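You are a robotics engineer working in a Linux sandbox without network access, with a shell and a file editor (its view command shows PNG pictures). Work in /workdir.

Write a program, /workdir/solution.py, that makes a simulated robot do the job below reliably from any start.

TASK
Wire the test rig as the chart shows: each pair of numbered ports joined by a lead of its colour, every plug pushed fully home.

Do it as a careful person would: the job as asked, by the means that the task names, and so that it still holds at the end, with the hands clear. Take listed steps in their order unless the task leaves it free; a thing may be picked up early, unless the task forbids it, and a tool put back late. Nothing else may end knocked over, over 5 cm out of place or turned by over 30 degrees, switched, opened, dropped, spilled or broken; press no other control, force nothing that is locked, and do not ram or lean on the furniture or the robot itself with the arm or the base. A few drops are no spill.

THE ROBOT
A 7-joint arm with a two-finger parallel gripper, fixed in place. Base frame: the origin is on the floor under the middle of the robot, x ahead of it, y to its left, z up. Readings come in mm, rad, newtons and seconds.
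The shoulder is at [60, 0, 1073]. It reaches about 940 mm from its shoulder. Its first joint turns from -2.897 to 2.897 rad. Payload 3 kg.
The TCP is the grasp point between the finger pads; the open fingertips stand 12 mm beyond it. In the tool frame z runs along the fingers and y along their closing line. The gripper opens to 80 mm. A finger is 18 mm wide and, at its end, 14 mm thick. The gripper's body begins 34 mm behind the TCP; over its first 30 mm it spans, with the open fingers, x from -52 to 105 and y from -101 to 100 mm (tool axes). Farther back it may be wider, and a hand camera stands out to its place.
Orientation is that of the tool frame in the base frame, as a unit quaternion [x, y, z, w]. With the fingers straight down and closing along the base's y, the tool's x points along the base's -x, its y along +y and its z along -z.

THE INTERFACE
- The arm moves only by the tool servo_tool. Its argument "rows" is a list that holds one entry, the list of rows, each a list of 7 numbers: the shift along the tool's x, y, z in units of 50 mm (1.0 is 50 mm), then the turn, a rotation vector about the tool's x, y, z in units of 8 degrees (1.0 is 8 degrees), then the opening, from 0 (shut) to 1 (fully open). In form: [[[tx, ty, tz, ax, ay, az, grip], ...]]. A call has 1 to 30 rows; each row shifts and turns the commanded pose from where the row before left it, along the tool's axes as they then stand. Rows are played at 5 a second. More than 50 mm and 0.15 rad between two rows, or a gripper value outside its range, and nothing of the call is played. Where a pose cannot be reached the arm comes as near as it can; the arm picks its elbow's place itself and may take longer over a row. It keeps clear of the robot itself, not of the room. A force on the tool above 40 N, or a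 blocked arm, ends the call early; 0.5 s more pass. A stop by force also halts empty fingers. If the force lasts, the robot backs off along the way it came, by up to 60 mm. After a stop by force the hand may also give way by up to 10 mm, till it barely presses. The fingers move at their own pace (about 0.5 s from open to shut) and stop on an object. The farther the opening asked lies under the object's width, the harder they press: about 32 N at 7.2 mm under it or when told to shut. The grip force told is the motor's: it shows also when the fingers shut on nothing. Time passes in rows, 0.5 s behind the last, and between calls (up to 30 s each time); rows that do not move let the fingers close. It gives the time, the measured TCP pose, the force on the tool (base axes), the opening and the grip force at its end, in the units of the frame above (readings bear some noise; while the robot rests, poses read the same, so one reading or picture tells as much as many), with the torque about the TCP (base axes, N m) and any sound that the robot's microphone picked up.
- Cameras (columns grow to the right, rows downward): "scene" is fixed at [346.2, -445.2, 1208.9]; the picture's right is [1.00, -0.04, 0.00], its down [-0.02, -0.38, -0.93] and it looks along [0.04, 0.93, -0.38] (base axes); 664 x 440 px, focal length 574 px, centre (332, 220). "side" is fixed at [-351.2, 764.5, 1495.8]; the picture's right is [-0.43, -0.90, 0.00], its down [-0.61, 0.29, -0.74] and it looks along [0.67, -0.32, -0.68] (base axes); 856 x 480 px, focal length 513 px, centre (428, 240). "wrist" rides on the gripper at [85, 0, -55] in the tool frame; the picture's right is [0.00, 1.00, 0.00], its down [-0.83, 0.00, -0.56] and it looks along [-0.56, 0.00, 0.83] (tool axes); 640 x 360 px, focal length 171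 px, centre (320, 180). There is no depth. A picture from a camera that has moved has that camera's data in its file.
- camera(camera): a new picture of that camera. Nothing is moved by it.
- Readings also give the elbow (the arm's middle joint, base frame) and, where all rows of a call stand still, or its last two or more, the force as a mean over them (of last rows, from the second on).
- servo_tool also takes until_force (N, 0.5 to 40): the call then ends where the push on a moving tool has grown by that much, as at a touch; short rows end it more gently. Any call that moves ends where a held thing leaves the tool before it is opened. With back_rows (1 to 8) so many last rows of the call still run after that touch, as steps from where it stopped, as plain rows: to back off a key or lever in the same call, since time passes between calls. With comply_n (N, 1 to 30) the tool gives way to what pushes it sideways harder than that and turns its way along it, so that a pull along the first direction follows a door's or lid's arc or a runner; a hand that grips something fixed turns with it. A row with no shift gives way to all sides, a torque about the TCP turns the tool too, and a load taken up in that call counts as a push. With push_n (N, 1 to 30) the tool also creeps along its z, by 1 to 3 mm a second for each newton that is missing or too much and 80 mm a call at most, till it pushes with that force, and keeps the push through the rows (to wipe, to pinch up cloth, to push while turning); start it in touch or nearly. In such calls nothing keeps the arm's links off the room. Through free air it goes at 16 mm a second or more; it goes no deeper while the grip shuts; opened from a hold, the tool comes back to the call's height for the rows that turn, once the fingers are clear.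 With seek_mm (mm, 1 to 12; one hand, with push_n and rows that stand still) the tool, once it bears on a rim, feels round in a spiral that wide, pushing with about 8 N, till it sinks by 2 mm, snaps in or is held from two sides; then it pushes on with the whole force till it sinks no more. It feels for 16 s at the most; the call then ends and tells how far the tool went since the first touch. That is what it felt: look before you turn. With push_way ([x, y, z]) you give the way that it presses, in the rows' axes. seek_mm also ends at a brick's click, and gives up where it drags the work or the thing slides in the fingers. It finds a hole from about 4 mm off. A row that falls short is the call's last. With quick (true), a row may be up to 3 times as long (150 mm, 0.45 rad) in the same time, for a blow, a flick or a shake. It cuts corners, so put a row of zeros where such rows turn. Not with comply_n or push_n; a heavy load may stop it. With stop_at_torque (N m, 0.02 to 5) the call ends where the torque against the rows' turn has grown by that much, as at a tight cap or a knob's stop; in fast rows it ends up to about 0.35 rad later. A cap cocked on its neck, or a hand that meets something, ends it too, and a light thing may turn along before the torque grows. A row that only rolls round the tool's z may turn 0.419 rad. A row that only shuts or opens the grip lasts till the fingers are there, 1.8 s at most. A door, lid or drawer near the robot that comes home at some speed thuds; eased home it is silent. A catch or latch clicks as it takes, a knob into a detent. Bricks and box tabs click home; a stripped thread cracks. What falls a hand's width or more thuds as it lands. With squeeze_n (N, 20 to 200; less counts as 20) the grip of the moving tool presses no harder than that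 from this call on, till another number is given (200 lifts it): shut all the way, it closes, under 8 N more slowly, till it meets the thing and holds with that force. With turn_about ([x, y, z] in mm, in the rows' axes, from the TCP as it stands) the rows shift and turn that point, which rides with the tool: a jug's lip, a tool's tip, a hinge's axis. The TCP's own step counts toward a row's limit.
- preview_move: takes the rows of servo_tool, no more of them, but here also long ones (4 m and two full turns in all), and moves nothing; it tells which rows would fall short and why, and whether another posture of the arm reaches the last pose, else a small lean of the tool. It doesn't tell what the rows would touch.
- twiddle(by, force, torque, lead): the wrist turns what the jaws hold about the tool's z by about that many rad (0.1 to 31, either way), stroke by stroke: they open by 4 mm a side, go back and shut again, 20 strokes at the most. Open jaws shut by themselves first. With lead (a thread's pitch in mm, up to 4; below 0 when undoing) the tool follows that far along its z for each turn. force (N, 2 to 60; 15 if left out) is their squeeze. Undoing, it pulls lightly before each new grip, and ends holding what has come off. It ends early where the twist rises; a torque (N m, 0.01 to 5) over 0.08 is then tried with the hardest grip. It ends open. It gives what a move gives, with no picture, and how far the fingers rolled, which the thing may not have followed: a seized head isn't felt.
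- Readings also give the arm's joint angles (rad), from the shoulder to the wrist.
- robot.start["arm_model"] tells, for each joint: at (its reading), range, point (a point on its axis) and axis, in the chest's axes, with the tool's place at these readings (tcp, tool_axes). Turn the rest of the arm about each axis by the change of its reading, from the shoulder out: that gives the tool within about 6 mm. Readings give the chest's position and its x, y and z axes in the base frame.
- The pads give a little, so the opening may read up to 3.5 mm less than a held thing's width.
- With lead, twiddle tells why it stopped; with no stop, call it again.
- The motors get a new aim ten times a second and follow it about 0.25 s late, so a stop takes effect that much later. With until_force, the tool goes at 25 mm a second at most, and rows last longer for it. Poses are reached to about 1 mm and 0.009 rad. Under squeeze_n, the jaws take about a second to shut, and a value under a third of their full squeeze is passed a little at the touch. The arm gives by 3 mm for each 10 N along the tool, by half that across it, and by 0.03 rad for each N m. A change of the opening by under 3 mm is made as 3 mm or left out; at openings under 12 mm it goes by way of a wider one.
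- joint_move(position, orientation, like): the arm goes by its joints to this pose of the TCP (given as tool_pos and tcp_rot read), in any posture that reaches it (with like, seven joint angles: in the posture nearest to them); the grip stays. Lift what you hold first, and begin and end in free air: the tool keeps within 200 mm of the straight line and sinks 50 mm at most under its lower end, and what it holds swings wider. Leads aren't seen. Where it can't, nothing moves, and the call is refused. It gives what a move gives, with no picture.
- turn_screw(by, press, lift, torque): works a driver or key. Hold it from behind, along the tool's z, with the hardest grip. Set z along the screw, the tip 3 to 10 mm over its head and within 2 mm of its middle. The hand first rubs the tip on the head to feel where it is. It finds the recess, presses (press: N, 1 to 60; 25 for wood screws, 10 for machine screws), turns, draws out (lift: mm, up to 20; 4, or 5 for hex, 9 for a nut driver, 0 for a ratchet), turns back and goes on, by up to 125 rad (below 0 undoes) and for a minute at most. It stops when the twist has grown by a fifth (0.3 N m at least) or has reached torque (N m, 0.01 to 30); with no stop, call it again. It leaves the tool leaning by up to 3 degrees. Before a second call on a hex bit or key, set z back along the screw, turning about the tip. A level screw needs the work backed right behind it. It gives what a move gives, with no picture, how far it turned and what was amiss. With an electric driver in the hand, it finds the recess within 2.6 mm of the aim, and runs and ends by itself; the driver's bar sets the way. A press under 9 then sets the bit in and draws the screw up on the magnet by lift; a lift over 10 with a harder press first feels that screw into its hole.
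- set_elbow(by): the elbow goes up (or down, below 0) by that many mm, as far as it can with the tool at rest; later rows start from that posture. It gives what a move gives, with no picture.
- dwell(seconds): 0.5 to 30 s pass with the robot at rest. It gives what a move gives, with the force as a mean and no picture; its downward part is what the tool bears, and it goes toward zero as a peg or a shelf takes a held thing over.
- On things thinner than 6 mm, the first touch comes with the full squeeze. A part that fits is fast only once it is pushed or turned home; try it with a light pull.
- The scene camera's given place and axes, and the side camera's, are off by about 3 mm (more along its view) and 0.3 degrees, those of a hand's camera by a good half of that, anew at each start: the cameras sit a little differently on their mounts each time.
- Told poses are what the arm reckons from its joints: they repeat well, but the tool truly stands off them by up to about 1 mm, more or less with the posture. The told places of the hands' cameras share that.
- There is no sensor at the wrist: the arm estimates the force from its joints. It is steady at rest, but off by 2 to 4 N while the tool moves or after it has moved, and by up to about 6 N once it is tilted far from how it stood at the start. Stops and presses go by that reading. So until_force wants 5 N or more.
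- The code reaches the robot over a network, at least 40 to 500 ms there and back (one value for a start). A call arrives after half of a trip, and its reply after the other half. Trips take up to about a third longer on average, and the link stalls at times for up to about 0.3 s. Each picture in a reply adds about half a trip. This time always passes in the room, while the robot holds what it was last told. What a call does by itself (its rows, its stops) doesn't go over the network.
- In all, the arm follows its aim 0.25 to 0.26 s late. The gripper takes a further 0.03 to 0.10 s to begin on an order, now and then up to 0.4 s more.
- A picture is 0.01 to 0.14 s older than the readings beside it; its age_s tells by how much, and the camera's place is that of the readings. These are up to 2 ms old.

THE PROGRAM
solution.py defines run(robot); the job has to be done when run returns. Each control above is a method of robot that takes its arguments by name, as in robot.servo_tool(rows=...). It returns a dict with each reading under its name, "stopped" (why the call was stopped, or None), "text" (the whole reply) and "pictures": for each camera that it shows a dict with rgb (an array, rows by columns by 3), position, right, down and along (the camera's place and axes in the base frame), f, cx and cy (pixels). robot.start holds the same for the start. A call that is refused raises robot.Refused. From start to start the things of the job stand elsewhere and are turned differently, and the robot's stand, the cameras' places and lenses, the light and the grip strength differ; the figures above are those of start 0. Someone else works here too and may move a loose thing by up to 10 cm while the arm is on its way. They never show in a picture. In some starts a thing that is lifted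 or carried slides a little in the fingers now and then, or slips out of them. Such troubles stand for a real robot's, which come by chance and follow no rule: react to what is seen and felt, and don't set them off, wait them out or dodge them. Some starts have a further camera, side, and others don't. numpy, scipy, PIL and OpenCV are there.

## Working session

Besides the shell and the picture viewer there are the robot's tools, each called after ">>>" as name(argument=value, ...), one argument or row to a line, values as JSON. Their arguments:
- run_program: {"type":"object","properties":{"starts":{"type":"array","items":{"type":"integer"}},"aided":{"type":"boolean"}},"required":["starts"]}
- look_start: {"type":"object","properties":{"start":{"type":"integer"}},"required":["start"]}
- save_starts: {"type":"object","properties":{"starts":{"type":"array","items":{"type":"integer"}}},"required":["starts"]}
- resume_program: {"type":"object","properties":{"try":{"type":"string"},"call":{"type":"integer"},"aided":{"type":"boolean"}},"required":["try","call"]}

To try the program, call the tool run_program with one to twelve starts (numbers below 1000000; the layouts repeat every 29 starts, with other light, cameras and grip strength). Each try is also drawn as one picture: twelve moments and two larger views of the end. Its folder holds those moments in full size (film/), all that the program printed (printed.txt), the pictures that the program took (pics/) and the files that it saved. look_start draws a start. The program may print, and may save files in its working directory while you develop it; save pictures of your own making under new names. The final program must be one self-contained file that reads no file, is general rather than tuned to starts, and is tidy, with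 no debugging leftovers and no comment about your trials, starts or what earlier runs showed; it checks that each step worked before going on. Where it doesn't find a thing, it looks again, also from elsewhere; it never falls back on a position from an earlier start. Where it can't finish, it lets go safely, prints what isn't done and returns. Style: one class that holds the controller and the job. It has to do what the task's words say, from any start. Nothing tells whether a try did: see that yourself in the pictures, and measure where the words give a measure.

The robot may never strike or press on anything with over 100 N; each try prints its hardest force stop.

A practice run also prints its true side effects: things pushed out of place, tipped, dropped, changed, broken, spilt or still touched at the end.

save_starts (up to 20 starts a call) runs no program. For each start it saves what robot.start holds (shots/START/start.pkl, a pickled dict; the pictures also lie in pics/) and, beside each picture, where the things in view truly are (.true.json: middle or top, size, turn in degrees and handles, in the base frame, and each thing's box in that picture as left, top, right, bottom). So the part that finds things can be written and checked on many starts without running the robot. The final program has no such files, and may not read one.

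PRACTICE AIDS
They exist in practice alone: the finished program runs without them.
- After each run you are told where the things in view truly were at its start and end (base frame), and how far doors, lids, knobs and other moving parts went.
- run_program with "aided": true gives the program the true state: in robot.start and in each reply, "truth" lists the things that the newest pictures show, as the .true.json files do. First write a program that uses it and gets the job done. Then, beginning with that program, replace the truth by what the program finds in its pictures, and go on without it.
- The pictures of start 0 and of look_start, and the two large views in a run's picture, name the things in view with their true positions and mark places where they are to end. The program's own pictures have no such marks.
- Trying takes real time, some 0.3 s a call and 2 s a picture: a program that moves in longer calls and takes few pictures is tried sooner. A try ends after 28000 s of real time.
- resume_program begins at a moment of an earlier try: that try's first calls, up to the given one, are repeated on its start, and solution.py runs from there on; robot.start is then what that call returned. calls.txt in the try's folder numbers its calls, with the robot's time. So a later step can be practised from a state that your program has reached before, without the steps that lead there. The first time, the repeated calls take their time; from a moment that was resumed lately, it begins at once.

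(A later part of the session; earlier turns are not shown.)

View /workdir/v/b.png

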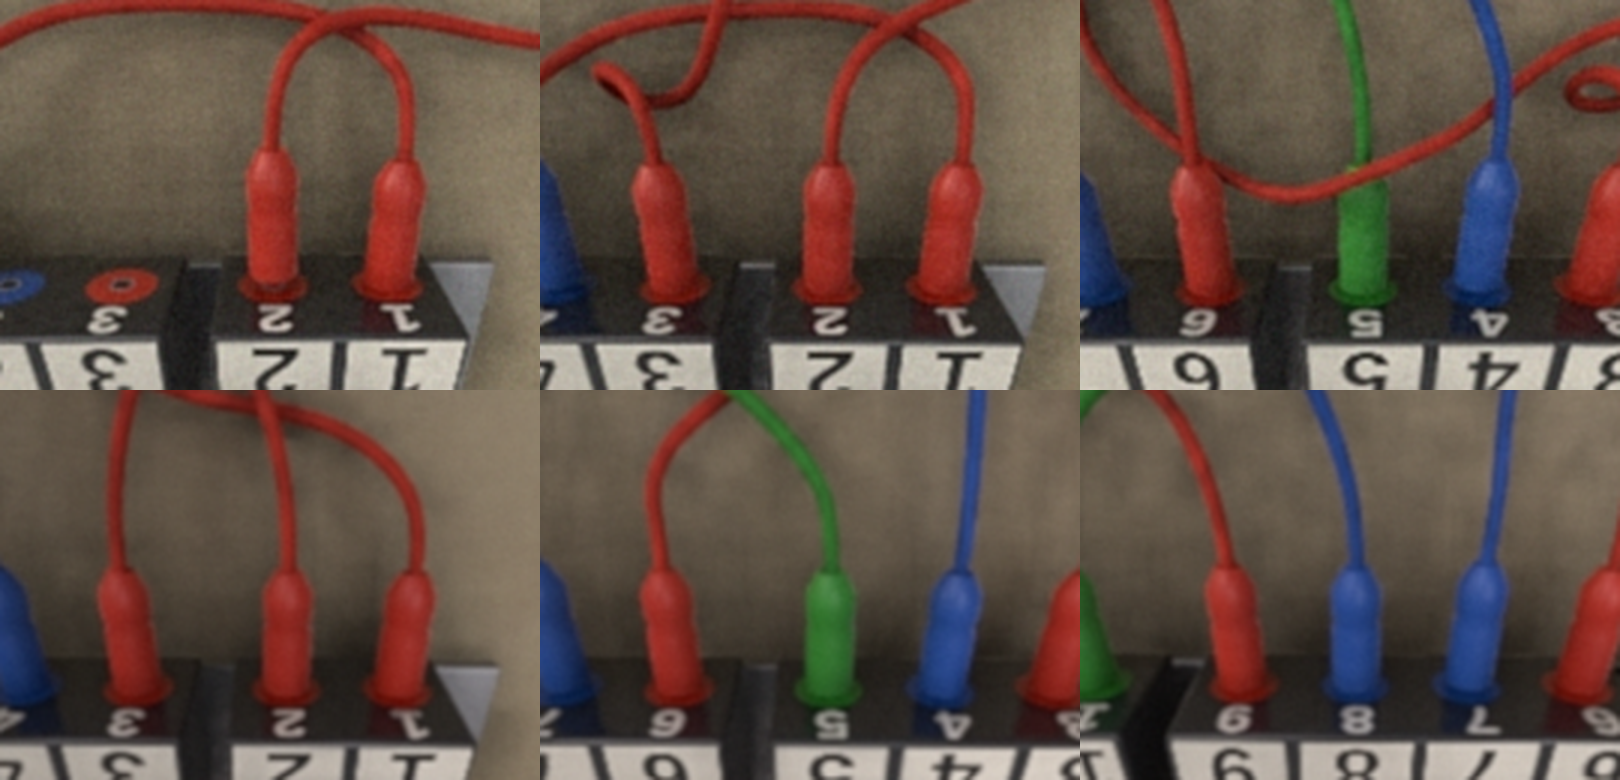

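```bash
cd /workdir; ls; wc -l main.py; sed -n 1,420p main.py
```

```text
base.py
dev.py
exp_head.py
fit0.py
main.py
mkexp.py
mm.py
old1.py
p1.py
p2.py
pics
runs
shots
sm.py
solution.py
start0
t1.py
t2.py
t3.py
t4.py
t5.py
t6.py
t7.py
v
1210 main.py
"""Wire the test rig: read the chart, then plug a lead into each pair of ports.

A lead is taken by one plug, lifted clear of the others and laid down on the way to its
first port, so that its other plug comes to lie on a free part of the bench. That plug is
told from the rest by following the cord, and goes into the second port. Lengths are in mm,
angles in rad. "along" and "out" are places by the rig: along its face and out in front of it.
"""
from itertools import combinations

import cv2
import numpy as np
from scipy import ndimage as ndi
from scipy.optimize import least_squares
from scipy.signal import find_peaks
from scipy.spatial.transform import Rotation
LOG = None  #dbg
def log(*a):  #dbg
    if LOG: print(*[np.round(np.asarray(x, float), 2).tolist() if isinstance(x, (np.ndarray, float, np.floating)) else x for x in a], file=LOG, flush=True)  #dbg

COLOURS = ("red", "green", "blue")
UP = np.array([0.0, 0.0, 1.0])
FINGERS_DOWN = np.diag([-1.0, 1.0, -1.0])

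# The rig: port centres along its face, from its middle, port 1 first.
PORTS = np.cumsum([0, 30, 40, 30, 30, 40, 30, 30, 30, 40, 30, 30, 40, 30.0]) - 215
PORT_HEIGHT, RING_RADIUS = 26.0, 9.0
USUAL_BENCH_Z = 740.0

# A plug, along its axis from the middle of its body, and the cord between two plugs.
TAIL, FRONT, TIP, PLUG_RADIUS = -16.0, 16.0, 30.0, 6.0
SKIN = np.array([(x, r * np.cos(a), r * np.sin(a))
                 for x, r in ((FRONT, 5.2), (15, 6), (-11, 6), (TAIL, 3))
                 for a in np.linspace(0, 2 * np.pi, 24, endpoint=False)])
CORD = 318.0
HOME_GAP = 1.8
# Blur rounds off the tail of a plug that is seen in the fingers; this much of its pose is lost.
BLUR_BIAS = np.array([-0.8, 0, 0, 0, 0.04])

# The hand: a held plug's depth under the TCP, and heights of the TCP above the bench.
GRIP_DEPTH, CLEAR_HEIGHT, HANG_HEIGHT = 8.5, 74.0, 375.0
SHOULDER = np.array([60.0, 0.0])

# The map of the bench has 1 mm cells; this is the (along, out) of its first cell.
MAP_CORNER, MAP_SIZE = np.array([-600, -160]), (1200, 620)


# -------------------------------------------------------------------- geometry

def heading(yaw):
    return np.array([np.cos(yaw), np.sin(yaw), 0.0])


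def wrap(angle):
    return (angle + np.pi) % (2 * np.pi) - np.pi


def hand_axes(angles):
    """Forward, left and up of the hand at (yaw, pitch, roll). The camera looks forward and down."""
    return Rotation.from_euler("ZYX", angles).as_matrix()


def plug_axes(pose):
    """A plug's pose is the middle of its body (x, y, z), the yaw of its pin and the pin's rise."""
    level, c, s = heading(pose[3]), np.cos(pose[4]), np.sin(pose[4])
    return np.column_stack([c * level + s * UP, heading(pose[3] + np.pi / 2), c * UP - s * level])


def on_plug(pose, local):
    return pose[:3] + np.asarray(local, float) @ plug_axes(pose).T


def on_axis(pose, x):
    return pose[:3] + np.asarray(x, float)[..., None] * plug_axes(pose)[:, 0]


def axis_gap(a, b):
    x = np.linspace(-11, 11, 7)
    return np.linalg.norm(on_axis(a, x)[:, None, :2] - on_axis(b, x)[:, :2], axis=-1).min()


def grid(*ranges):
    return np.stack(np.meshgrid(*ranges, indexing="ij"), -1).reshape(-1, len(ranges)).astype(float)


def project(view, points):
    """Pixels (column, row) of points; pixel centres lie at whole numbers."""
    local = (np.asarray(points, float) - view["origin"]) @ view["axes"]
    return local[..., :2] / np.maximum(local[..., 2:], 1.0) * view["f"] + view["centre"]


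def on_level(view, pixels, z):
    """Where the lines of sight of pixels meet the height z."""
    flat = (np.asarray(pixels, float) - view["centre"]) / view["f"]
    way = np.concatenate([flat, np.ones_like(flat[..., :1])], -1) @ view["axes"].T
    return view["origin"] + way * (z - view["origin"][2]) / np.minimum(way[..., 2:], -1e-3)


def pixels_per_mm(view, points):
    return view["f"] / np.maximum((points - view["origin"]) @ view["axes"][:, 2], 20.0)


def sample(image, pixels):
    return ndi.map_coordinates(image, [pixels[..., 1], pixels[..., 0]], order=1, mode="constant")


# -------------------------------------------------------------------- pictures

def excess(rgb):
    """By how much red, green and blue each pass the other two."""
    r, g, b = np.moveaxis(rgb.astype(np.float32), -1, 0)
    return np.stack([r - np.maximum(g, b), g - np.maximum(r, b), b - np.maximum(r, g)])


def colour_maps(rgb):
    """Per colour: its excess over the others, that excess against brightness, and a soft mask."""
    r, g, b = np.moveaxis(rgb.astype(np.float32), -1, 0)
    chroma = excess(rgb)
    purity = chroma / (rgb.max(-1) + np.float32(12))
    mask = np.clip((purity - np.float32([0.33, 0.17, 0.15])[:, None, None]) / 0.16 + 0.5, 0, 1)
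    return dict(rgb=rgb, chroma=chroma, purity=purity, mask=mask,
                covered=np.maximum(mask, 0.7 * mask.max(0)),
                brass=np.minimum(r, g) - b + 0.5 * np.minimum(r - g, 0))


def find_rings(view):
    """Round coloured patches on a dark ground: rows of (column, row, colour)."""
    light = view["rgb"].max(-1).astype(float)
    dark = 0.62 * np.percentile(light, 60)
    found = []
    for colour in range(len(COLOURS)):
        coloured = (view["purity"][colour] > 0.2) & (view["chroma"][colour] > 14)
        labels, _ = ndi.label(ndi.binary_fill_holes(coloured))
        for index, box in enumerate(ndi.find_objects(labels), 1):
            top, left = max(box[0].start - 3, 0), max(box[1].start - 3, 0)
            window = np.s_[top:box[0].stop + 3, left:box[1].stop + 3]
            patch = labels[window] == index
            if not 8 <= patch.sum() <= 1500:
                continue
            rows, cols = np.nonzero(patch)
            spread = np.linalg.eigvalsh(np.cov(cols, rows, bias=True) + np.eye(2) / 12)
            roundness = len(rows) / (4 * np.pi * np.sqrt(spread.prod()))
            rim = ndi.binary_dilation(patch, iterations=3) & ~ndi.binary_dilation(patch)
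            if roundness > 0.9 and spread[1] < 16 * spread[0] and np.median(light[window][rim]) < dark:
                found.append((left + cols.mean(), top + rows.mean(), colour))
    return np.array(found).reshape(-1, 3)


def chart_ink(view):
    """Per colour, how strongly a thin line of it stands out from the paper around it."""
    rgb = ndi.gaussian_filter(view["rgb"].astype(np.float32), (0.6, 0.6, 0))
    ink = excess(rgb / (ndi.grey_closing(rgb, (9, 9, 1)) + 8))
    return np.maximum(ink, 0) / np.float32([1.0, 0.5, 0.65])[:, None, None] * view["free"]


def chart_legs(ink, colours):
    """Pixels, port 1 first, where a line across the chart meets the wire of each port.

    The hand camera sees the chart upside down, so port 1 is on the right."""
    columns = np.arange(ink.shape[2], dtype=float)
    ink = ndi.minimum_filter1d(ndi.maximum_filter1d(ink, 2, axis=2), 5, axis=1)
    best, best_score = None, 0.0
    for slope, row in grid(np.arange(-0.16, 0.17, 0.04), np.arange(20, ink.shape[1] - 20, 2)):
        line = np.column_stack([columns - 0.5, row + slope * (columns - columns.mean())])
        seen = np.array([sample(image, line + [0.5, 0]) for image in ink])
        peaks = find_peaks(ndi.gaussian_filter1d(seen.max(0), 0.7), height=0.06, prominence=0.04, distance=4)[0][::-1]
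        for first in range(len(peaks) - len(colours) + 1):
            legs = peaks[first:first + len(colours)]
            gaps = -np.diff(legs)
            if (seen[:, legs].argmax(0) == colours).all() and gaps.max() < 2.5 * gaps.min():
                score = seen[colours, legs].min() + seen[colours, legs].mean()
                if score > best_score:
                    best, best_score = line[legs], score
    return best


def chart_pairs(view, colours):
    """The pairs of ports that the chart joins: each wire is a level bar with a leg at both ends."""
    ink = chart_ink(view)
    legs = chart_legs(ink, colours)
    if legs is None:
        return []
    spacing = abs(legs[-1, 0] - legs[0, 0]) / len(legs)
    strength = [sample(ndi.maximum_filter(ink[colour], 2), leg[None])[0] for leg, colour in zip(legs, colours)]
    crossed = [ndi.maximum_filter(np.delete(ink, colour, 0).max(0), 3) > 0.4 * np.median(strength)
               for colour in range(len(COLOURS))]

    def drawn(port, lines):
        """Along lines: above 0 where the port's wire shows, and how far it runs on unbroken."""
        seen = np.minimum(sample(ink[colours[port]], lines) / strength[port], 1) - 0.45
        seen = np.maximum(seen, sample(crossed[colours[port]].astype(float), lines) * 0.46 - 0.45)
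        return seen, np.cumprod(ndi.maximum_filter1d(seen, int(0.45 * spacing), axis=1) > 0, axis=1)

    shift, lean = grid([-1, -0.5, 0, 0.5, 1], np.arange(-0.5, 0.51, 0.02)).T[..., None]
    rise = np.arange(0, 8 * spacing)
    tops = []
    for port, leg in enumerate(legs):
        lines = leg + np.stack(np.broadcast_arrays(shift + lean * rise, -rise), -1)
        seen, unbroken = drawn(port, lines)
        run = np.cumsum(seen - 0.02, axis=1) * unbroken
        tops.append(lines[np.unravel_index(run.argmax(), run.shape)])
    pairs = []
    for one, other in combinations(range(len(legs)), 2):
        course, row = tops[other] - tops[one], legs[other] - legs[one]
        if colours[one] == colours[other] and abs(course[1] - row[1]) < 2 + 0.08 * abs(row[0]):
            lines = [np.linspace(tops[one] + [0, a], tops[other] + [0, b], int(abs(row[0])))
                     for a, b in grid(range(-1, 3), range(-1, 3))]
            seen, unbroken = drawn(one, np.array(lines))
            if (unbroken[:, -1] * (seen > 0.05).mean(1)).max() > 0.5:
                pairs.append((one, other))
    return pairs if sorted(sum(pairs, ())) == list(range(len(legs))) else []


def outline(view, pose, count=40):
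    """A plug body's silhouette but for the cord's end: points on the plug, pixels and normals."""
    pixels = project(view, on_plug(pose, SKIN))
    hull = cv2.convexHull(pixels.astype(np.float32), returnPoints=False).ravel()
    hull = np.r_[hull, hull[0]]
    sides = np.diff(pixels[hull], axis=0)
    lengths = np.hypot(*sides.T) + 1e-9
    run = np.r_[0, np.cumsum(lengths)]
    at = (np.arange(count) + 0.5) / count * run[-1]
    side = np.searchsorted(run, at) - 1
    part = ((at - run[side]) / lengths[side])[:, None]
    local = SKIN[hull[side]] * (1 - part) + SKIN[hull[side + 1]] * part
    points = pixels[hull[side]] + part * sides[side]
    normals = sides[side, ::-1] * [1, -1] / lengths[side, None]
    normals *= np.sign(((points - points.mean(0)) * normals).sum())
    keep = (local[:, 0] > TAIL + 1) | (np.abs(local[:, 1]) > 3.5)
    return local[keep], points[keep], normals[keep]


def shape_score(view, colour, pose, shifts=np.zeros((1, 2))):
    """How well a plug at this pose, shifted by so many pixels, explains the picture (1 at best)."""
    def mean(image, pixels):
        return sample(image, pixels + shifts[:, None]).mean(1)

    own, covered = view["mask"][colour], view["covered"][colour]
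    _, points, normals = outline(view, pose)
    margin = max(1.3 * pixels_per_mm(view, pose[:3]), 1.0) * normals
    core = project(view, on_axis(pose, np.linspace(-12, 10, 8)))
    cord = project(view, on_axis(pose, [TAIL - 2, TAIL - 5]))
    pin = project(view, on_axis(pose, [TIP - 7, TIP - 4, TIP - 1]))
    return (1 - 1.5 * (1 - mean(covered, np.r_[points - margin, core])) - 0.7 * mean(own, points + margin)
            - 0.15 * (1 - mean(covered, cord) + mean(own, pin)) - np.maximum(0.6 - mean(own, core), 0))


def pin_score(view, pose):
    """How much more like brass the pin's place looks than the ground beside it (0 to 0.2)."""
    across = np.cross(plug_axes(pose)[:, 0], pose[:3] - view["origin"])
    across /= np.linalg.norm(across) + 1e-9
    points = on_axis(pose, np.linspace(TIP - 8, TIP - 1.5, 6)) + np.array([-5, -1, 0, 1, 5])[:, None, None] * across
    lines = sample(view["brass"], project(view, points))
    return np.clip(np.median(lines[1:4].max(0) - np.maximum(lines[0], lines[4])), 0, 20) / 100


def body_edges(view, colour, pose, reach, wanted):
    """Where the colour ends near a plug's silhouette: points on the plug, normals, pixels found."""
    local, points, normals = outline(view, pose, 70)
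    steps = np.arange(-reach - 1.5, reach + 1.51, 0.25)
    lines = points[:, None] + steps[:, None] * normals[:, None]
    chroma, own = sample(view["chroma"][colour], lines), sample(view["mask"][colour], lines)
    fall = ndi.gaussian_filter1d(chroma[:, 4:-8] - chroma[:, 8:-4], 1.5, axis=1)
    fall *= np.clip(own[:, :-12] - own[:, 12:], 0, 0.5) * np.exp(-0.3 * (steps[6:-6] / reach) ** 2)
    peak = fall.argmax(1)
    good = (fall.max(1) > 1.5) & (peak > 0) & (peak < fall.shape[1] - 1) & wanted(local)
    return local[good], normals[good], (points + steps[6:-6][peak, None] * normals)[good]


def fit_plug(views, colour, pose, doubt, wanted=lambda local: True):
    """Fit a plug's silhouette in the views; doubt tells how loosely each number of pose holds."""
    start = pose = np.array(pose, float)
    doubt = np.array(doubt, float)
    for reach in (3.0, 2.0, 1.5):
        found = [body_edges(view, colour, pose, max(1.5, reach * pixels_per_mm(view, pose[:3])), wanted)
                 for view in views]

        def misfit(x):
            return np.concatenate([((project(view, on_plug(x, local)) - pixels) * normals).sum(1) / 0.8
                                   for view, (local, normals, pixels) in zip(views, found)])

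        for _ in range(4):
            errors = misfit(pose)
            slope = np.column_stack([(misfit(pose + 1e-4 * unit) - errors) / 1e-4 for unit in np.eye(5)])
            weight = 1 / np.sqrt(1 + (errors / 0.7) ** 2)
            pose = pose - np.linalg.lstsq(np.vstack([slope * weight[:, None], np.diag(1 / doubt)]),
                                          np.r_[errors * weight, (pose - start) / doubt], rcond=None)[0]
    return pose


def best_plugs(plugs):
    """Of the sightings that overlap, the best one each."""
    kept = []
    for plug in sorted(plugs, key=lambda plug: -plug["rank"]):
        if all(other["colour"] != plug["colour"] or axis_gap(other["pose"], plug["pose"]) > 8 for other in kept):
            kept.append(plug)
    return kept


def cell(places):
    """Index into a map of the bench for (along, out) places."""
    index = np.clip(np.rint(places - MAP_CORNER).astype(int), 0, np.array(MAP_SIZE) - 1)
    return index[..., 0], index[..., 1]


def follow_cord(bench, colour, start, way, ends):
    """Follow a cord on the map from start. Gives (cost, path) to each end (place, way in).

    Smooth paths are grown step by step; those that leave the colour, bend hard or don't have
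    a cord's length cost more."""
    own = ndi.gaussian_filter(bench["mask"][colour], 1.0)
    crossed = ndi.gaussian_filter(np.delete(bench["mask"], colour, 0).max(0), 1.0)
    toll = np.minimum(np.clip(1 - own / 0.65, 0, 1), 1 - 0.75 * crossed)
    toll[~bench["seen"]] = 0.4
    step, turns = 4.0, np.radians(np.arange(-30, 31, 6))
    across = np.array([-np.sin(way), np.cos(way)])
    seeds = grid(np.arange(-4, 5), np.radians(np.arange(-24, 25, 8)))
    place, way, cost = start + seeds[:, :1] * across, way + seeds[:, 1], 0.05 * np.abs(seeds[:, 0])
    history, results = [(place, None)], [(np.inf, 0, 0)] * len(ends)
    for count in range(1, int(1.2 * CORD / step)):
        parent = np.repeat(np.arange(len(way)), len(turns))
        turn = np.tile(turns, len(way))
        way = way[parent] + turn
        place = place[parent] + step * np.column_stack([np.cos(way), np.sin(way)])
        cost = cost[parent] + toll[cell(place)] + 1.5 * turn ** 2
        order = np.argsort(cost)[:12000]
        key = np.rint(place[order] / 1.5) @ [1e5, 1e2] + np.rint(way[order] % (2 * np.pi) / 0.15)
        order = order[np.sort(np.unique(key, return_index=True)[1])[:3000]]
        place, way, cost = place[order], way[order], cost[order]
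        history.append((place, parent[order]))
        for index, (end, way_in) in enumerate(ends):
            total = (cost + ((place - end) ** 2).sum(1) / 25 + 2 * wrap(way - way_in) ** 2
                     + ((count * step - CORD) / 22) ** 2)
            results[index] = min(results[index], (total.min(), count, total.argmin()))
    traced = []
    for total, count, index in results:
        path = []
        for place, parent in history[count:0:-1]:
            path.append(place[index])
            index = parent[index]
        traced.append((total, np.array(path[::-1])))
    return traced


class Wiring:
    """The controller and the job."""

    def __init__(self, robot):
        self.robot = robot
        self.note(robot.start)
        self.aim, self.angles = self.position.copy(), np.zeros(3)
        self.believe(1.0)
        self.opening = 80.0
        self.mount = np.zeros(6)
        self.pairs = []
        self.plugged = set()
        self.map, self.edge, self.loose = None, float(MAP_SIZE[1]), []
        self.held = None
        self.landing = np.array([0.0, 180.0])
        self.entry_errors = []
        self.mishaps = []
        self.looks = 0  #dbg

    # ----------------------------------------------------------------- the arm

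    def note(self, reply):
        self.reply = reply
        if LOG: print(round(reply["t"], 1), np.round(reply["tool_pos"]).tolist(), np.round(reply["joint angles"], 2).tolist(), reply["opening"], reply["force"], reply.get("stopped"), [l for l in reply.get("text", "").splitlines() if "sound" in l or "heard" in l], file=JOINTS, flush=True)  #dbg
        self.position = np.array(reply["tool_pos"], float)
        self.hand = Rotation.from_quat(reply["tcp_rot"]).as_matrix() @ FINGERS_DOWN

    def believe(self, share):
        """Draw the pose that the arm is thought to aim at toward the measured one."""
        self.aim = self.aim + share * (self.position - self.aim)
        self.angles = self.angles + share * wrap(Rotation.from_matrix(self.hand).as_euler("ZYX") - self.angles)

    def follow(self, poses, step=40.0, **options):
        """Go through poses (position, angles); False if the arm was stopped on the way."""
        path, last = [], np.r_[self.aim, self.angles]
        for position, angles in poses:
            goal = np.r_[position, angles]
            count = max(np.linalg.norm(goal[:3] - last[:3]) / step, np.abs(goal[3:] - last[3:]).sum() / 0.135, 1)
            path += list(np.linspace(last, goal, int(np.ceil(count)) + 1)[1:])
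            last = goal
        for first in range(0, len(path), 30):
            rows = []
            for pose in path[first:first + 30]:
                before, after = (hand_axes(angles) @ FINGERS_DOWN for angles in (self.angles, pose[3:]))
                turn = Rotation.from_matrix(before.T @ after).as_rotvec(degrees=True)
                rows.append([*((pose[:3] - self.aim) @ before / 50), *(turn / 8), self.opening / 80])
                self.aim, self.angles = pose[:3], pose[3:]
            self.note(self.robot.servo_tool(rows=[np.array(rows).tolist()], **options))
            if self.reply["stopped"]:
                if "until_force" not in options and "push_n" not in options: log("STOP", self.reply["t"], self.reply["stopped"], self.position - self.aim, self.reply["joint angles"])  #dbg
                self.believe(1.0)
                return False
        if np.linalg.norm(self.position - self.aim) > 2.5:
            self.note(self.robot.servo_tool(rows=[[[0.0] * 6 + [self.opening / 80]] * 3]))
        if np.linalg.norm(self.position - self.aim) > 3: log("OFF", self.reply["t"], self.position - self.aim, self.reply["joint angles"], self.reply["force"])  #dbg
        if not options:
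            self.believe(0.4 if np.linalg.norm(self.position - self.aim) < 4 else 1.0)
        return True

    def move(self, position, yaw=None, pitch=0.0, roll=0.0, **options):
        return self.follow([(position, (self.angles[0] if yaw is None else yaw, pitch, roll))], **options)

    def shift(self, by, **options):
        return self.follow([(self.aim + by, self.angles)], **options)

    def grip(self, opening):
        self.opening = opening
        self.shift(0.0)

    def rise(self, height=CLEAR_HEIGHT):
        lack = self.bench + height - self.aim[2]
        return lack < 3 or self.shift(lack * UP, step=20)

    def holds_plug(self):
        return 9.3 < self.reply["opening"] < 12.4

    def push(self, force, rows, **options):
```

```bash
cd /workdir; sed -n 420,800p main.py
```

```text
    def push(self, force, rows, **options):
        """Push the held plug toward the rig with this force. True if it's heard to snap home."""
        way = self.inward @ hand_axes(self.angles) @ FINGERS_DOWN
        self.note(self.robot.servo_tool(rows=[[[0.0] * 7] * rows], push_n=force, push_way=way.tolist(), **options))
        self.believe(1.0)
        return any(line.startswith("heard") and "snap" in line for line in self.reply["text"].splitlines())

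    def reachable_yaw(self, pose):
        """The plug's yaw, counted so that the last joint gets there within its range."""
        middle = np.arctan2(pose[1], pose[0]) + np.radians(45)
        return middle + wrap(pose[3] - middle)

    def raise_elbow(self):
        """Moves of the hand swing the elbow sideways bit by bit. Bring it back; only in free air."""
        joints = self.reply["joint angles"]
        if abs(joints[2]) < 0.3 and abs(joints[4]) < 0.6:
            return
        bearing = np.arctan2(self.aim[1], self.aim[0] - SHOULDER[0])
        like = [bearing, 0.3, 0.0, 2.0, 0.0, 1.1, bearing - self.angles[0]]
        turn = Rotation.from_matrix(hand_axes(self.angles) @ FINGERS_DOWN).as_quat()
        t0 = self.reply["t"]  #dbg
        try:
            self.note(self.robot.joint_move(position=self.aim.tolist(), orientation=turn.tolist(),
                                            like=[float(angle) for angle in like]))
        except self.robot.Refused:
            log("elbow REFUSED")  #dbg
            self.note(self.robot.set_elbow(by=150))
        log("elbow", np.array(joints), np.array(self.reply["joint angles"]), self.position - self.aim, self.reply["t"] - t0, self.reply["stopped"])  #dbg
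        self.believe(1.0 if self.reply["stopped"] else 0.5)

    # -------------------------------------------------------------- the camera

    def view_of(self, picture):
        told = (np.array(picture["position"], float),
                np.column_stack([picture["right"], picture["down"], picture["along"]]))
        return self.corrected(dict(colour_maps(picture["rgb"]), told=told, f=picture["f"],
                                   centre=np.array([picture["cx"], picture["cy"]]) - 0.5), self.mount)

    def corrected(self, view, mount):
        """The view with the camera's mounting error (a shift and a turn in its axes) taken out."""
        origin, axes = view["told"]
        return dict(view, origin=origin + axes @ mount[:3],
                    axes=axes @ Rotation.from_rotvec(mount[3:]).as_matrix())

    def look(self):
        """A picture of the hand camera; "free" marks what the hand itself doesn't hide."""
        view = self.view_of(self.robot.camera(camera="wrist")["pictures"]["wrist"])
        self.looks += 1  #dbg
        half = self.reply["opening"] / 2
        finger = np.r_[grid([-11, 11], [half - 1, half + 16], [-14]), grid([-12, 12], [half - 1, half + 27], [17, 36])]
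        free = np.ones(view["rgb"].shape[:2], np.uint8)
        for part in (finger, finger * [1, -1, 1], grid([-25, 25], [-110, 110], [33, 45])):
            corners = project(view, self.position + part @ self.hand.T)
            cv2.fillConvexPoly(free, cv2.convexHull(np.rint(corners).astype(np.int32)), 0)
        return dict(view, free=free.astype(np.float32))

    def look_down(self, along, out, height, pitch, turn=0.0):
        """A picture with the camera itself at this place, facing the rig but for turn."""
        angles = (self.facing + turn, pitch, 0.0)
        self.rise()
        self.follow([(self.spot(along, out, height) - hand_axes(angles) @ [-85, 0, 55], angles)])
        if height > 200:
            self.raise_elbow()
        return self.look()

    # ----------------------------------------------------------------- the rig

    def place_rig(self, rig):
        """rig: the middle of the row of ports (x, y, z) and the yaw that points into them."""
        self.rig = np.array(rig, float)
        self.facing = self.rig[3]
        self.inward, self.along = heading(self.facing), heading(self.facing - np.pi / 2)
        self.bench = self.rig[2] - PORT_HEIGHT
        self.ports = self.rig[:3] + PORTS[:, None] * self.along

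    def spot(self, along, out, height):
        along, out, height = (np.asarray(x, float)[..., None] for x in (along, out, height))
        return self.rig[:3] + along * self.along - out * self.inward + (height - PORT_HEIGHT) * UP

    def place(self, points):
        """(along, out) of points."""
        return (points - self.rig[:3]) @ np.column_stack([self.along, -self.inward])

    def out_of_reach(self, places):
        """By how much (along, out) places lie too near or too far for the hand to work there."""
        radius = np.linalg.norm(self.spot(places[..., 0], places[..., 1], 0)[..., :2] - SHOULDER, axis=-1)
        return np.maximum(np.abs(radius - 550) - 200, 0)

    def map_way(self, yaw):
        """A yaw as an angle on the map of the bench."""
        return self.facing - np.pi / 2 - yaw

    def home_pose(self, port):
        return np.r_[self.ports[port] - FRONT * self.inward, self.facing, 0.0]

    def match_ports(self, view):
        """The rig's pose from a view in which the spacing of its ports is recognised, or None."""
        level = USUAL_BENCH_Z + PORT_HEIGHT
        points = on_level(view, find_rings(view)[:, :2], level)[:, :2] @ [1, 1j]
        points = points[np.abs(points) < 1100]
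        eye = view["origin"][:2] @ [1, 1j]
        first, second = np.nonzero(PORTS[None] - PORTS[:, None] > 200)
        best, best_score = None, 9.5
        for a in points:
            for b in points:
                unit = (b - a) / (PORTS[second] - PORTS[first])
                fits = np.abs(np.abs(unit) - 1) < 0.25
                if ((b - a) * np.conj(a - eye)).imag >= 0 or not fits.any():
                    continue
                unit, middle = unit[fits], (a - unit * PORTS[first])[fits]
                miss = np.abs((middle[:, None] + unit[:, None] * PORTS)[..., None] - points).min(-1)
                score = np.maximum(1 - (miss / 6) ** 2, 0).sum(1)
                if score.max() > best_score:
                    best_score, best = score.max(), (middle[score.argmax()], unit[score.argmax()])
        if best is None:
            return None
        seen = np.array([best[0].real, best[0].imag, level])
        return np.r_[view["origin"] + (seen - view["origin"]) / abs(best[1]), np.angle(best[1] * 1j)]

    def ring_pixels(self, view):
        """Where the middles of the rings' outlines fall in the view."""
        angle = np.linspace(0, 2 * np.pi, 16, endpoint=False)[:, None]
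        rim = project(view, self.ports[:, None] + RING_RADIUS * (np.cos(angle) * self.along + np.sin(angle) * UP))
        after = np.roll(rim, -1, 1)
        area = rim[..., 0] * after[..., 1] - rim[..., 1] * after[..., 0]
        return ((rim + after) * area[..., None]).sum(1) / (3 * area.sum(1, keepdims=True) + 1e-9)

    def fit_rig(self, views):
        """Fit the rig's pose and the camera's mounting together, and note the ports' colours."""
        rings = [find_rings(view) for view in views]
        for reach in (9.0, 4.0, 2.0):
            matches = []
            for view, found in zip(views, rings):
                view = self.corrected(view, self.mount)
                miss = np.linalg.norm(self.ring_pixels(view)[:, None] - found[:, :2], axis=-1)
                seen = np.nonzero(miss.min(1, initial=99) < reach * pixels_per_mm(view, self.ports))[0]
                matches.append((seen, found[miss[seen].argmin(1)] if len(seen) else found[:0]))

            def misfit(x):
                self.place_rig(x[:4])
                errors = [(self.ring_pixels(self.corrected(view, x[4:]))[seen] - found[:, :2]).ravel()
                          for view, (seen, found) in zip(views, matches)]
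                return np.concatenate(errors + [x[4:] / [5, 5, 7, 0.006, 0.006, 0.006]])

            fit = least_squares(misfit, np.r_[self.rig, self.mount], loss="soft_l1", f_scale=0.5, x_scale="jac")
            self.place_rig(fit.x[:4])
            self.mount = fit.x[4:]
        votes = np.zeros((len(PORTS), len(COLOURS)))
        for seen, found in matches:
            votes[seen, found[:, 2].astype(int)] += 1
        self.port_colours = votes.argmax(1)
        return votes.sum(1)

    def find_rig(self):
        """Look round, first where the fixed camera points, then measure the rig from close by."""
        scene = self.view_of(self.robot.start["pictures"]["scene"])
        target = on_level(scene, scene["centre"], USUAL_BENCH_Z + 60)
        self.opening = 0.0
        for radius, height in ((400, 1010), (450, 1050), (340, 1010)):
            for turn in (0.1, -0.3, 0.5, -0.7, 0.9):
                bearing = np.clip(np.arctan2(target[1], target[0]) + turn, -2.0, 2.0)
                self.move(radius * heading(bearing) + height * UP, bearing, -0.15)
                rig = self.match_ports(self.look())
                if rig is not None and self.measure_rig(rig):
                    return True
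        return False

    def measure_rig(self, rig):
        self.place_rig(rig)
        self.move(self.spot(0, 110, 160), self.facing, -0.25)
        views = [self.look()]
        if np.count_nonzero(self.fit_rig(views)) < 10:
            return False
        for along, out, height, turn, pitch in ((-110, 80, 80, -0.6, 0), (-70, 10, 110, 0, 0.35), (-30, 80, 70, 0, 0),
                                                (70, 10, 110, 0, 0.35), (110, 80, 80, 0.6, 0)):
            self.move(self.spot(along, out, height), self.facing + turn, pitch)
            views.append(self.look())
        sightings = self.fit_rig(views)
        log("rig", self.rig[:3], float(np.degrees(self.facing)), self.mount[:3], np.degrees(self.mount[3:]), sightings, self.port_colours)  #dbg
        if LOG: np.save("cal.npy", np.r_[self.rig, self.mount, self.port_colours])  #dbg
        return sightings.min() >= 1 and sightings.sum() >= 35

    def read_chart(self):
        """Read the chart from several places till two readings agree."""
        readings = []
        for along, out, height, pitch in ((30, -40, 275, -0.35), (-20, -30, 265, -0.4), (70, -50, 290, -0.35),
                                          (-70, -50, 290, -0.35), (0, 10, 270, -0.45), (0, -70, 300, -0.3),
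                                          (110, -20, 260, -0.45), (-110, -20, 260, -0.45)):
            self.rise(150)
            self.move(self.spot(along, out, height), self.facing, pitch)
            pairs = chart_pairs(self.look(), self.port_colours)
            log("chart", self.looks, pairs)  #dbg
            if pairs and pairs in readings:
                break
            readings.append(pairs)
        self.pairs = pairs or max(readings, key=len)
        return bool(self.pairs)

    def obstacle_height(self, points):
        """The height above the bench, at points, of the rig, the plugs in it and the chart behind."""
        along, out = np.moveaxis(self.place(points), -1, 0)
        height = np.where((np.abs(along) < 257) & (out < 4) & (out > -62), 6.0, 0.0)
        for port in self.plugged:
            height[(np.abs(along - PORTS[port]) < 6) & (out < 34) & (out > 0)] = 32
        height[(np.abs(along) < 232) & (out < 2) & (out > -58)] = 50
        height[np.hypot(np.abs(along) - 200, out + 49) < 13] = 61
        return np.maximum(height, np.where(np.abs(along) < 280, -2.2 * (out + 62), 0))

    def lowest_grasp(self, pose):
        """How low above the bench the TCP can go at this plug, and the roll that it takes."""
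        underside = np.r_[grid([-22, 0, 22], np.linspace(-101, 101, 51), [34]),
                          grid([-105, -85, -65], [-18, 18], [38]), grid([52], [-30, 30], [50]),
                          grid([-9, 9], [-25, -18, -11, 11, 18, 25], [-12.3]), grid([-10, 10], [-36, 36], [16])]
        options = []
        for roll in (0.0, 0.03, -0.03, 0.06, -0.06):
            points = underside @ hand_axes((pose[3], 0, roll)).T
            low = (self.obstacle_height(pose[:3] + points) + 1.0 - points[:, 2]).max()
            options.append((max(low, pose[2] - self.bench + GRIP_DEPTH), abs(roll), roll))
        return min(options)[::2]

    # --------------------------------------------------------------- the leads

    def plugs_in(self, view, near=None, radius=0.0):
        """The loose plugs in a view (within radius of near), as dicts of colour, pose and scores."""
        level, eye = self.bench + PLUG_RADIUS, view["origin"]
        ground = on_level(view, np.stack(np.meshgrid(*map(np.arange, view["free"].shape[::-1])), -1), level)
        along, out = np.moveaxis(self.place(ground), -1, 0)
        slant = np.linalg.norm(ground[..., :2] - eye[:2], axis=-1) / (eye[2] - level)
        usable = ((slant < 1.35) & (np.abs(along) < 570) & (out < self.edge + 5) & (out > -150)
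                  & ((out > 4) | (np.abs(along) > 240)) & ndi.binary_erosion(view["free"], iterations=6))
        if near is not None:
            usable &= np.linalg.norm(ground[..., :2] - near[:2], axis=-1) < radius
        for port in self.plugged:
            body = on_level(view, project(view, on_axis(self.home_pose(port), [-10, 0, 10])), level)
            usable &= np.linalg.norm(ground[:, :, None] - body, axis=-1).min(-1) > 11
        scale = pixels_per_mm(view, ground)
        yaws = np.arange(24) * np.pi / 12
        found = []
        for colour, mask in enumerate(view["mask"]):
            width = cv2.distanceTransform((mask > 0.5).astype(np.uint8), cv2.DIST_L2, 5) / scale * usable
            peaks = zip(*np.nonzero((width > 4.2) & (width < 16) & (width == ndi.maximum_filter(width, 3))))
            seeds = []
            for peak in sorted(peaks, key=lambda peak: -width[peak]):
                if all(np.linalg.norm(ground[peak] - ground[seed]) > 9 for seed in seeds):
                    seeds.append(peak)
            for seed in seeds[:60]:
                shifts = grid(range(-3, 4), range(-3, 4)) * 2.2 * scale[seed]
                scores = np.array([shape_score(view, colour, np.r_[ground[seed], yaw, 0], shifts) for yaw in yaws])
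                if scores.max() < 0.4:
                    continue
                best = scores.max(1).argmax()
                opposite = (best + np.array([11, 12, 13])) % 24
                for turn in (best, opposite[scores[opposite].max(1).argmax()]):
                    middle = on_level(view, seed[::-1] + shifts[scores[turn].argmax()], level)
                    pose = fit_plug([view], colour, np.r_[middle, yaws[turn], 0], (5, 5, 0.3, 0.3, 0.02))
                    shape = shape_score(view, colour, pose)[0]
                    score = shape + pin_score(view, pose)
                    if shape > 0.45 and score > 0.6:
                        found.append(dict(colour=colour, pose=pose, view=view, shape=shape, score=score,
                                          rank=score - 0.12 * slant[seed]))
        return best_plugs(found)

    def bench_map(self, views):
        """The bench from above, each cell taken from the nearest view that shows it."""
        places = np.stack(np.meshgrid(*map(np.arange, MAP_SIZE), indexing="ij"), -1) + MAP_CORNER
        points = self.spot(places[..., 0], places[..., 1], 3.0)
        nearest, rgb = np.full(MAP_SIZE, np.inf), np.zeros((*MAP_SIZE, 3), np.uint8)
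        for view in views:
            pixels = project(view, points).astype(np.float32)
            distance = np.linalg.norm(points - view["origin"], axis=-1)
            better = ((cv2.remap(view["free"], pixels, None, cv2.INTER_LINEAR) > 0.99) & (distance < nearest)
                      & (distance < 2.0 * (view["origin"][2] - self.bench)))
            nearest[better] = distance[better]
            rgb[better] = cv2.remap(view["rgb"], pixels, None, cv2.INTER_LINEAR)[better]
        seen = np.isfinite(nearest)
        bare = np.median(rgb[seen & (np.abs(places[..., 0]) < 450) & (np.abs(places[..., 1] - 150) < 90)], axis=0)
        tinted = (rgb / bare).astype(np.float32)
        purity = np.maximum(excess(tinted) / (tinted.max(-1) + 0.08), 0)
        wide = ndi.grey_opening(purity, (1, 21, 21))
        return dict(mask=np.clip((purity - wide - 0.05) / np.float32([0.33, 0.24, 0.22])[:, None, None], 0, 1),
                    bench=seen & (wide.max(0) < 0.11), rgb=rgb, seen=seen)

    def front_edge(self, bench):
        """How far out the bench reaches: to where its colour, or the sight of it, ends."""
        rows = np.median(bench["rgb"][200:-200].astype(float), axis=0)[60 - MAP_CORNER[1]:]
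        tint = (rows + 1) / (rows + 1).sum(1, keepdims=True)
        other = np.abs(tint - np.median(tint[:120], axis=0)).sum(1) > 0.06
        other[:120], other[-1] = False, True
        return 60.0 + other.argmax()

    def cord_end(self, view, pose):
        """Where a plug's cord shows to begin on the map, and the way from the cord into the plug."""
        return self.place(on_level(view, project(view, on_axis(pose, TAIL)), self.bench + 3)), self.map_way(pose[3])

    def survey(self):
        """Look over the whole bench: its map, its loose plugs and which of them share a lead."""
        side = 1 if self.place(self.aim)[0] < 0 else -1
        self.rise()
        self.opening = 0.0
        views = [self.look_down(side * along, 235, 245, 0.3) for along in (-300, -100, 100, 300)]
        self.edge = self.front_edge(self.bench_map(views))
        self.loose = best_plugs([plug for view in views for plug in self.plugs_in(view)])
        if sum(plug["score"] > 0.8 for plug in self.loose) < len(PORTS) - len(self.plugged):
            views += [self.look_down(side * along, 170, 195, 0.1, -side * along / 500) for along in (270, 0, -270)]
            self.loose = best_plugs(self.loose + [plug for view in views[4:] for plug in self.plugs_in(view)])
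        self.map = self.bench_map(views)
        ends = [self.cord_end(plug["view"], plug["pose"]) for plug in self.loose]
        links = []
        for index, plug in enumerate(self.loose):
            plug["mate"], plug["path"] = None, np.zeros((0, 2))
            others = [other for other in range(index) if self.loose[other]["colour"] == plug["colour"]
                      and np.linalg.norm(ends[other][0] - ends[index][0]) < CORD + 20]
            if others:
                traced = follow_cord(self.map, plug["colour"], ends[index][0], ends[index][1] + np.pi,
                                     [ends[other] for other in others])
                links += [(cost, index, other, path) for other, (cost, path) in zip(others, traced)]
        for cost, one, other, path in sorted(links, key=lambda link: link[0]):
            one, other = self.loose[one], self.loose[other]
            if cost < 18 and one["mate"] is None and other["mate"] is None:
                one.update(mate=other, path=path)
                other.update(mate=one, path=path[::-1])
                one["cost"] = other["cost"] = cost  #dbg
        log("survey", self.looks, self.reply["t"], "edge", self.edge, "loose", len(self.loose), [(COLOURS[p["colour"]][0], *self.place(p["pose"][:3]).round().astype(int).tolist(), round(float(p["score"]), 2), round(float(p.get("cost", -1)), 1), 4 * len(p["path"])) for p in self.loose])  #dbg
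        if LOG: dbg_map(self, self.map, self.loose, [p["path"] for p in self.loose])  #dbg

    def clutter(self, view, pose, xs, ys):
        """The share of the bench at xs, and ys to both sides of a plug, that leads cover."""
        local = grid(xs, np.r_[ys, -ys], [0])
        points = on_plug(np.r_[pose[:2], self.bench + 3, pose[3], 0], local)
        pixels = project(view, points)
        body = cv2.convexHull(project(view, on_plug(pose, SKIN)).astype(np.float32))
        beside = np.array([cv2.pointPolygonTest(body, tuple(pixel), True) < -1.5 for pixel in pixels.tolist()])
        return (sample(view["mask"].max(0), pixels) * beside).mean()

    def grasp_cost(self, plug):
        """How unpromising a plug is: hemmed in, badly seen, hard to get at or missed before."""
        view, pose = plug["view"], plug["pose"]
        return (14 * self.clutter(view, pose, np.arange(-11, 12, 2), np.arange(8, 27, 2))
                + 14 * self.clutter(view, pose, np.arange(-55, 33, 2), np.arange(11, 28, 2))
                + 8 * max(1.0 - plug["score"], 0)
                + min(2.5 * (self.lowest_grasp(pose)[0] - PLUG_RADIUS - GRIP_DEPTH), 20)
                + self.out_of_reach(self.place(pose[:3])) / 12
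                + 3 * sum(np.linalg.norm(pose[:2] - place[:2]) < 15 for place in self.mishaps))

    def choose(self, pairs):
        """The plug to take next and its pair of ports; a wired lead shouldn't bury loose ones."""
        options = []
        for plug in self.loose:
            cost = self.grasp_cost(plug)
            if cost > 12:
                continue
            cost += 0.5 * self.buried(plug) + (1.5 if plug["mate"] is None else 0)
            others = [other for other in self.loose
                      if other is not plug and other is not plug["mate"] and other["score"] > 0.75]
            for pair in pairs:
                if self.port_colours[pair[0]] == plug["colour"]:
                    cover = sum(0.3 * self.cover(pair, other) + 1.2 * min(
                        self.cover(pair, other), self.cover(pair, other["mate"] or other)) for other in others)
                    way = abs(self.place(plug["pose"][:3])[0] - PORTS[list(pair)].mean())
                    options.append((cost + cover + way / 800, plug, pair))
        log("options", [(round(float(o[0]), 1), *self.place(o[1]["pose"][:3]).round().astype(int).tolist(), o[2]) for o in sorted(options, key=lambda o: o[0])[:4]])  #dbg
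        return min(options, key=lambda option: option[0])[1:] if options else (None, None)

    def cover(self, pair, plug):
        """How likely, from 0 to 1, the lead of a pair of ports would come to lie over a loose plug."""
        (left, right), (along, out) = PORTS[list(pair)], self.place(plug["pose"][:3])
        beside = max(left - along, along - right, 0)
        return np.clip(1.2 - beside / 70, 0, 1) * np.clip((80 + (CORD - right + left) / 2 - out) / 90, 0, 1)

    def buried(self, plug):
        """A count of the places where leads of other colours lie across this plug's cord."""
        cells = cell(plug["path"])
        over = np.delete(self.map["mask"], plug["colour"], 0).max(0)[cells] > self.map["mask"][plug["colour"]][cells] + 0.1
        return ndi.label(over)[1] if len(over) else 0

    def room(self, without):
        """For each cell of the map, the distance to anything but free bench and the given lead."""
        taken = (self.map["mask"].max(0) > 0.4).astype(np.uint8)
        if without is not None and without["mate"] is not None:
            tips = [self.place(on_axis(end["pose"], FRONT)) for end in (without, without["mate"])]
            line = np.rint(np.vstack([tips[0], without["path"], tips[1]]) - MAP_CORNER).astype(np.int32)
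```

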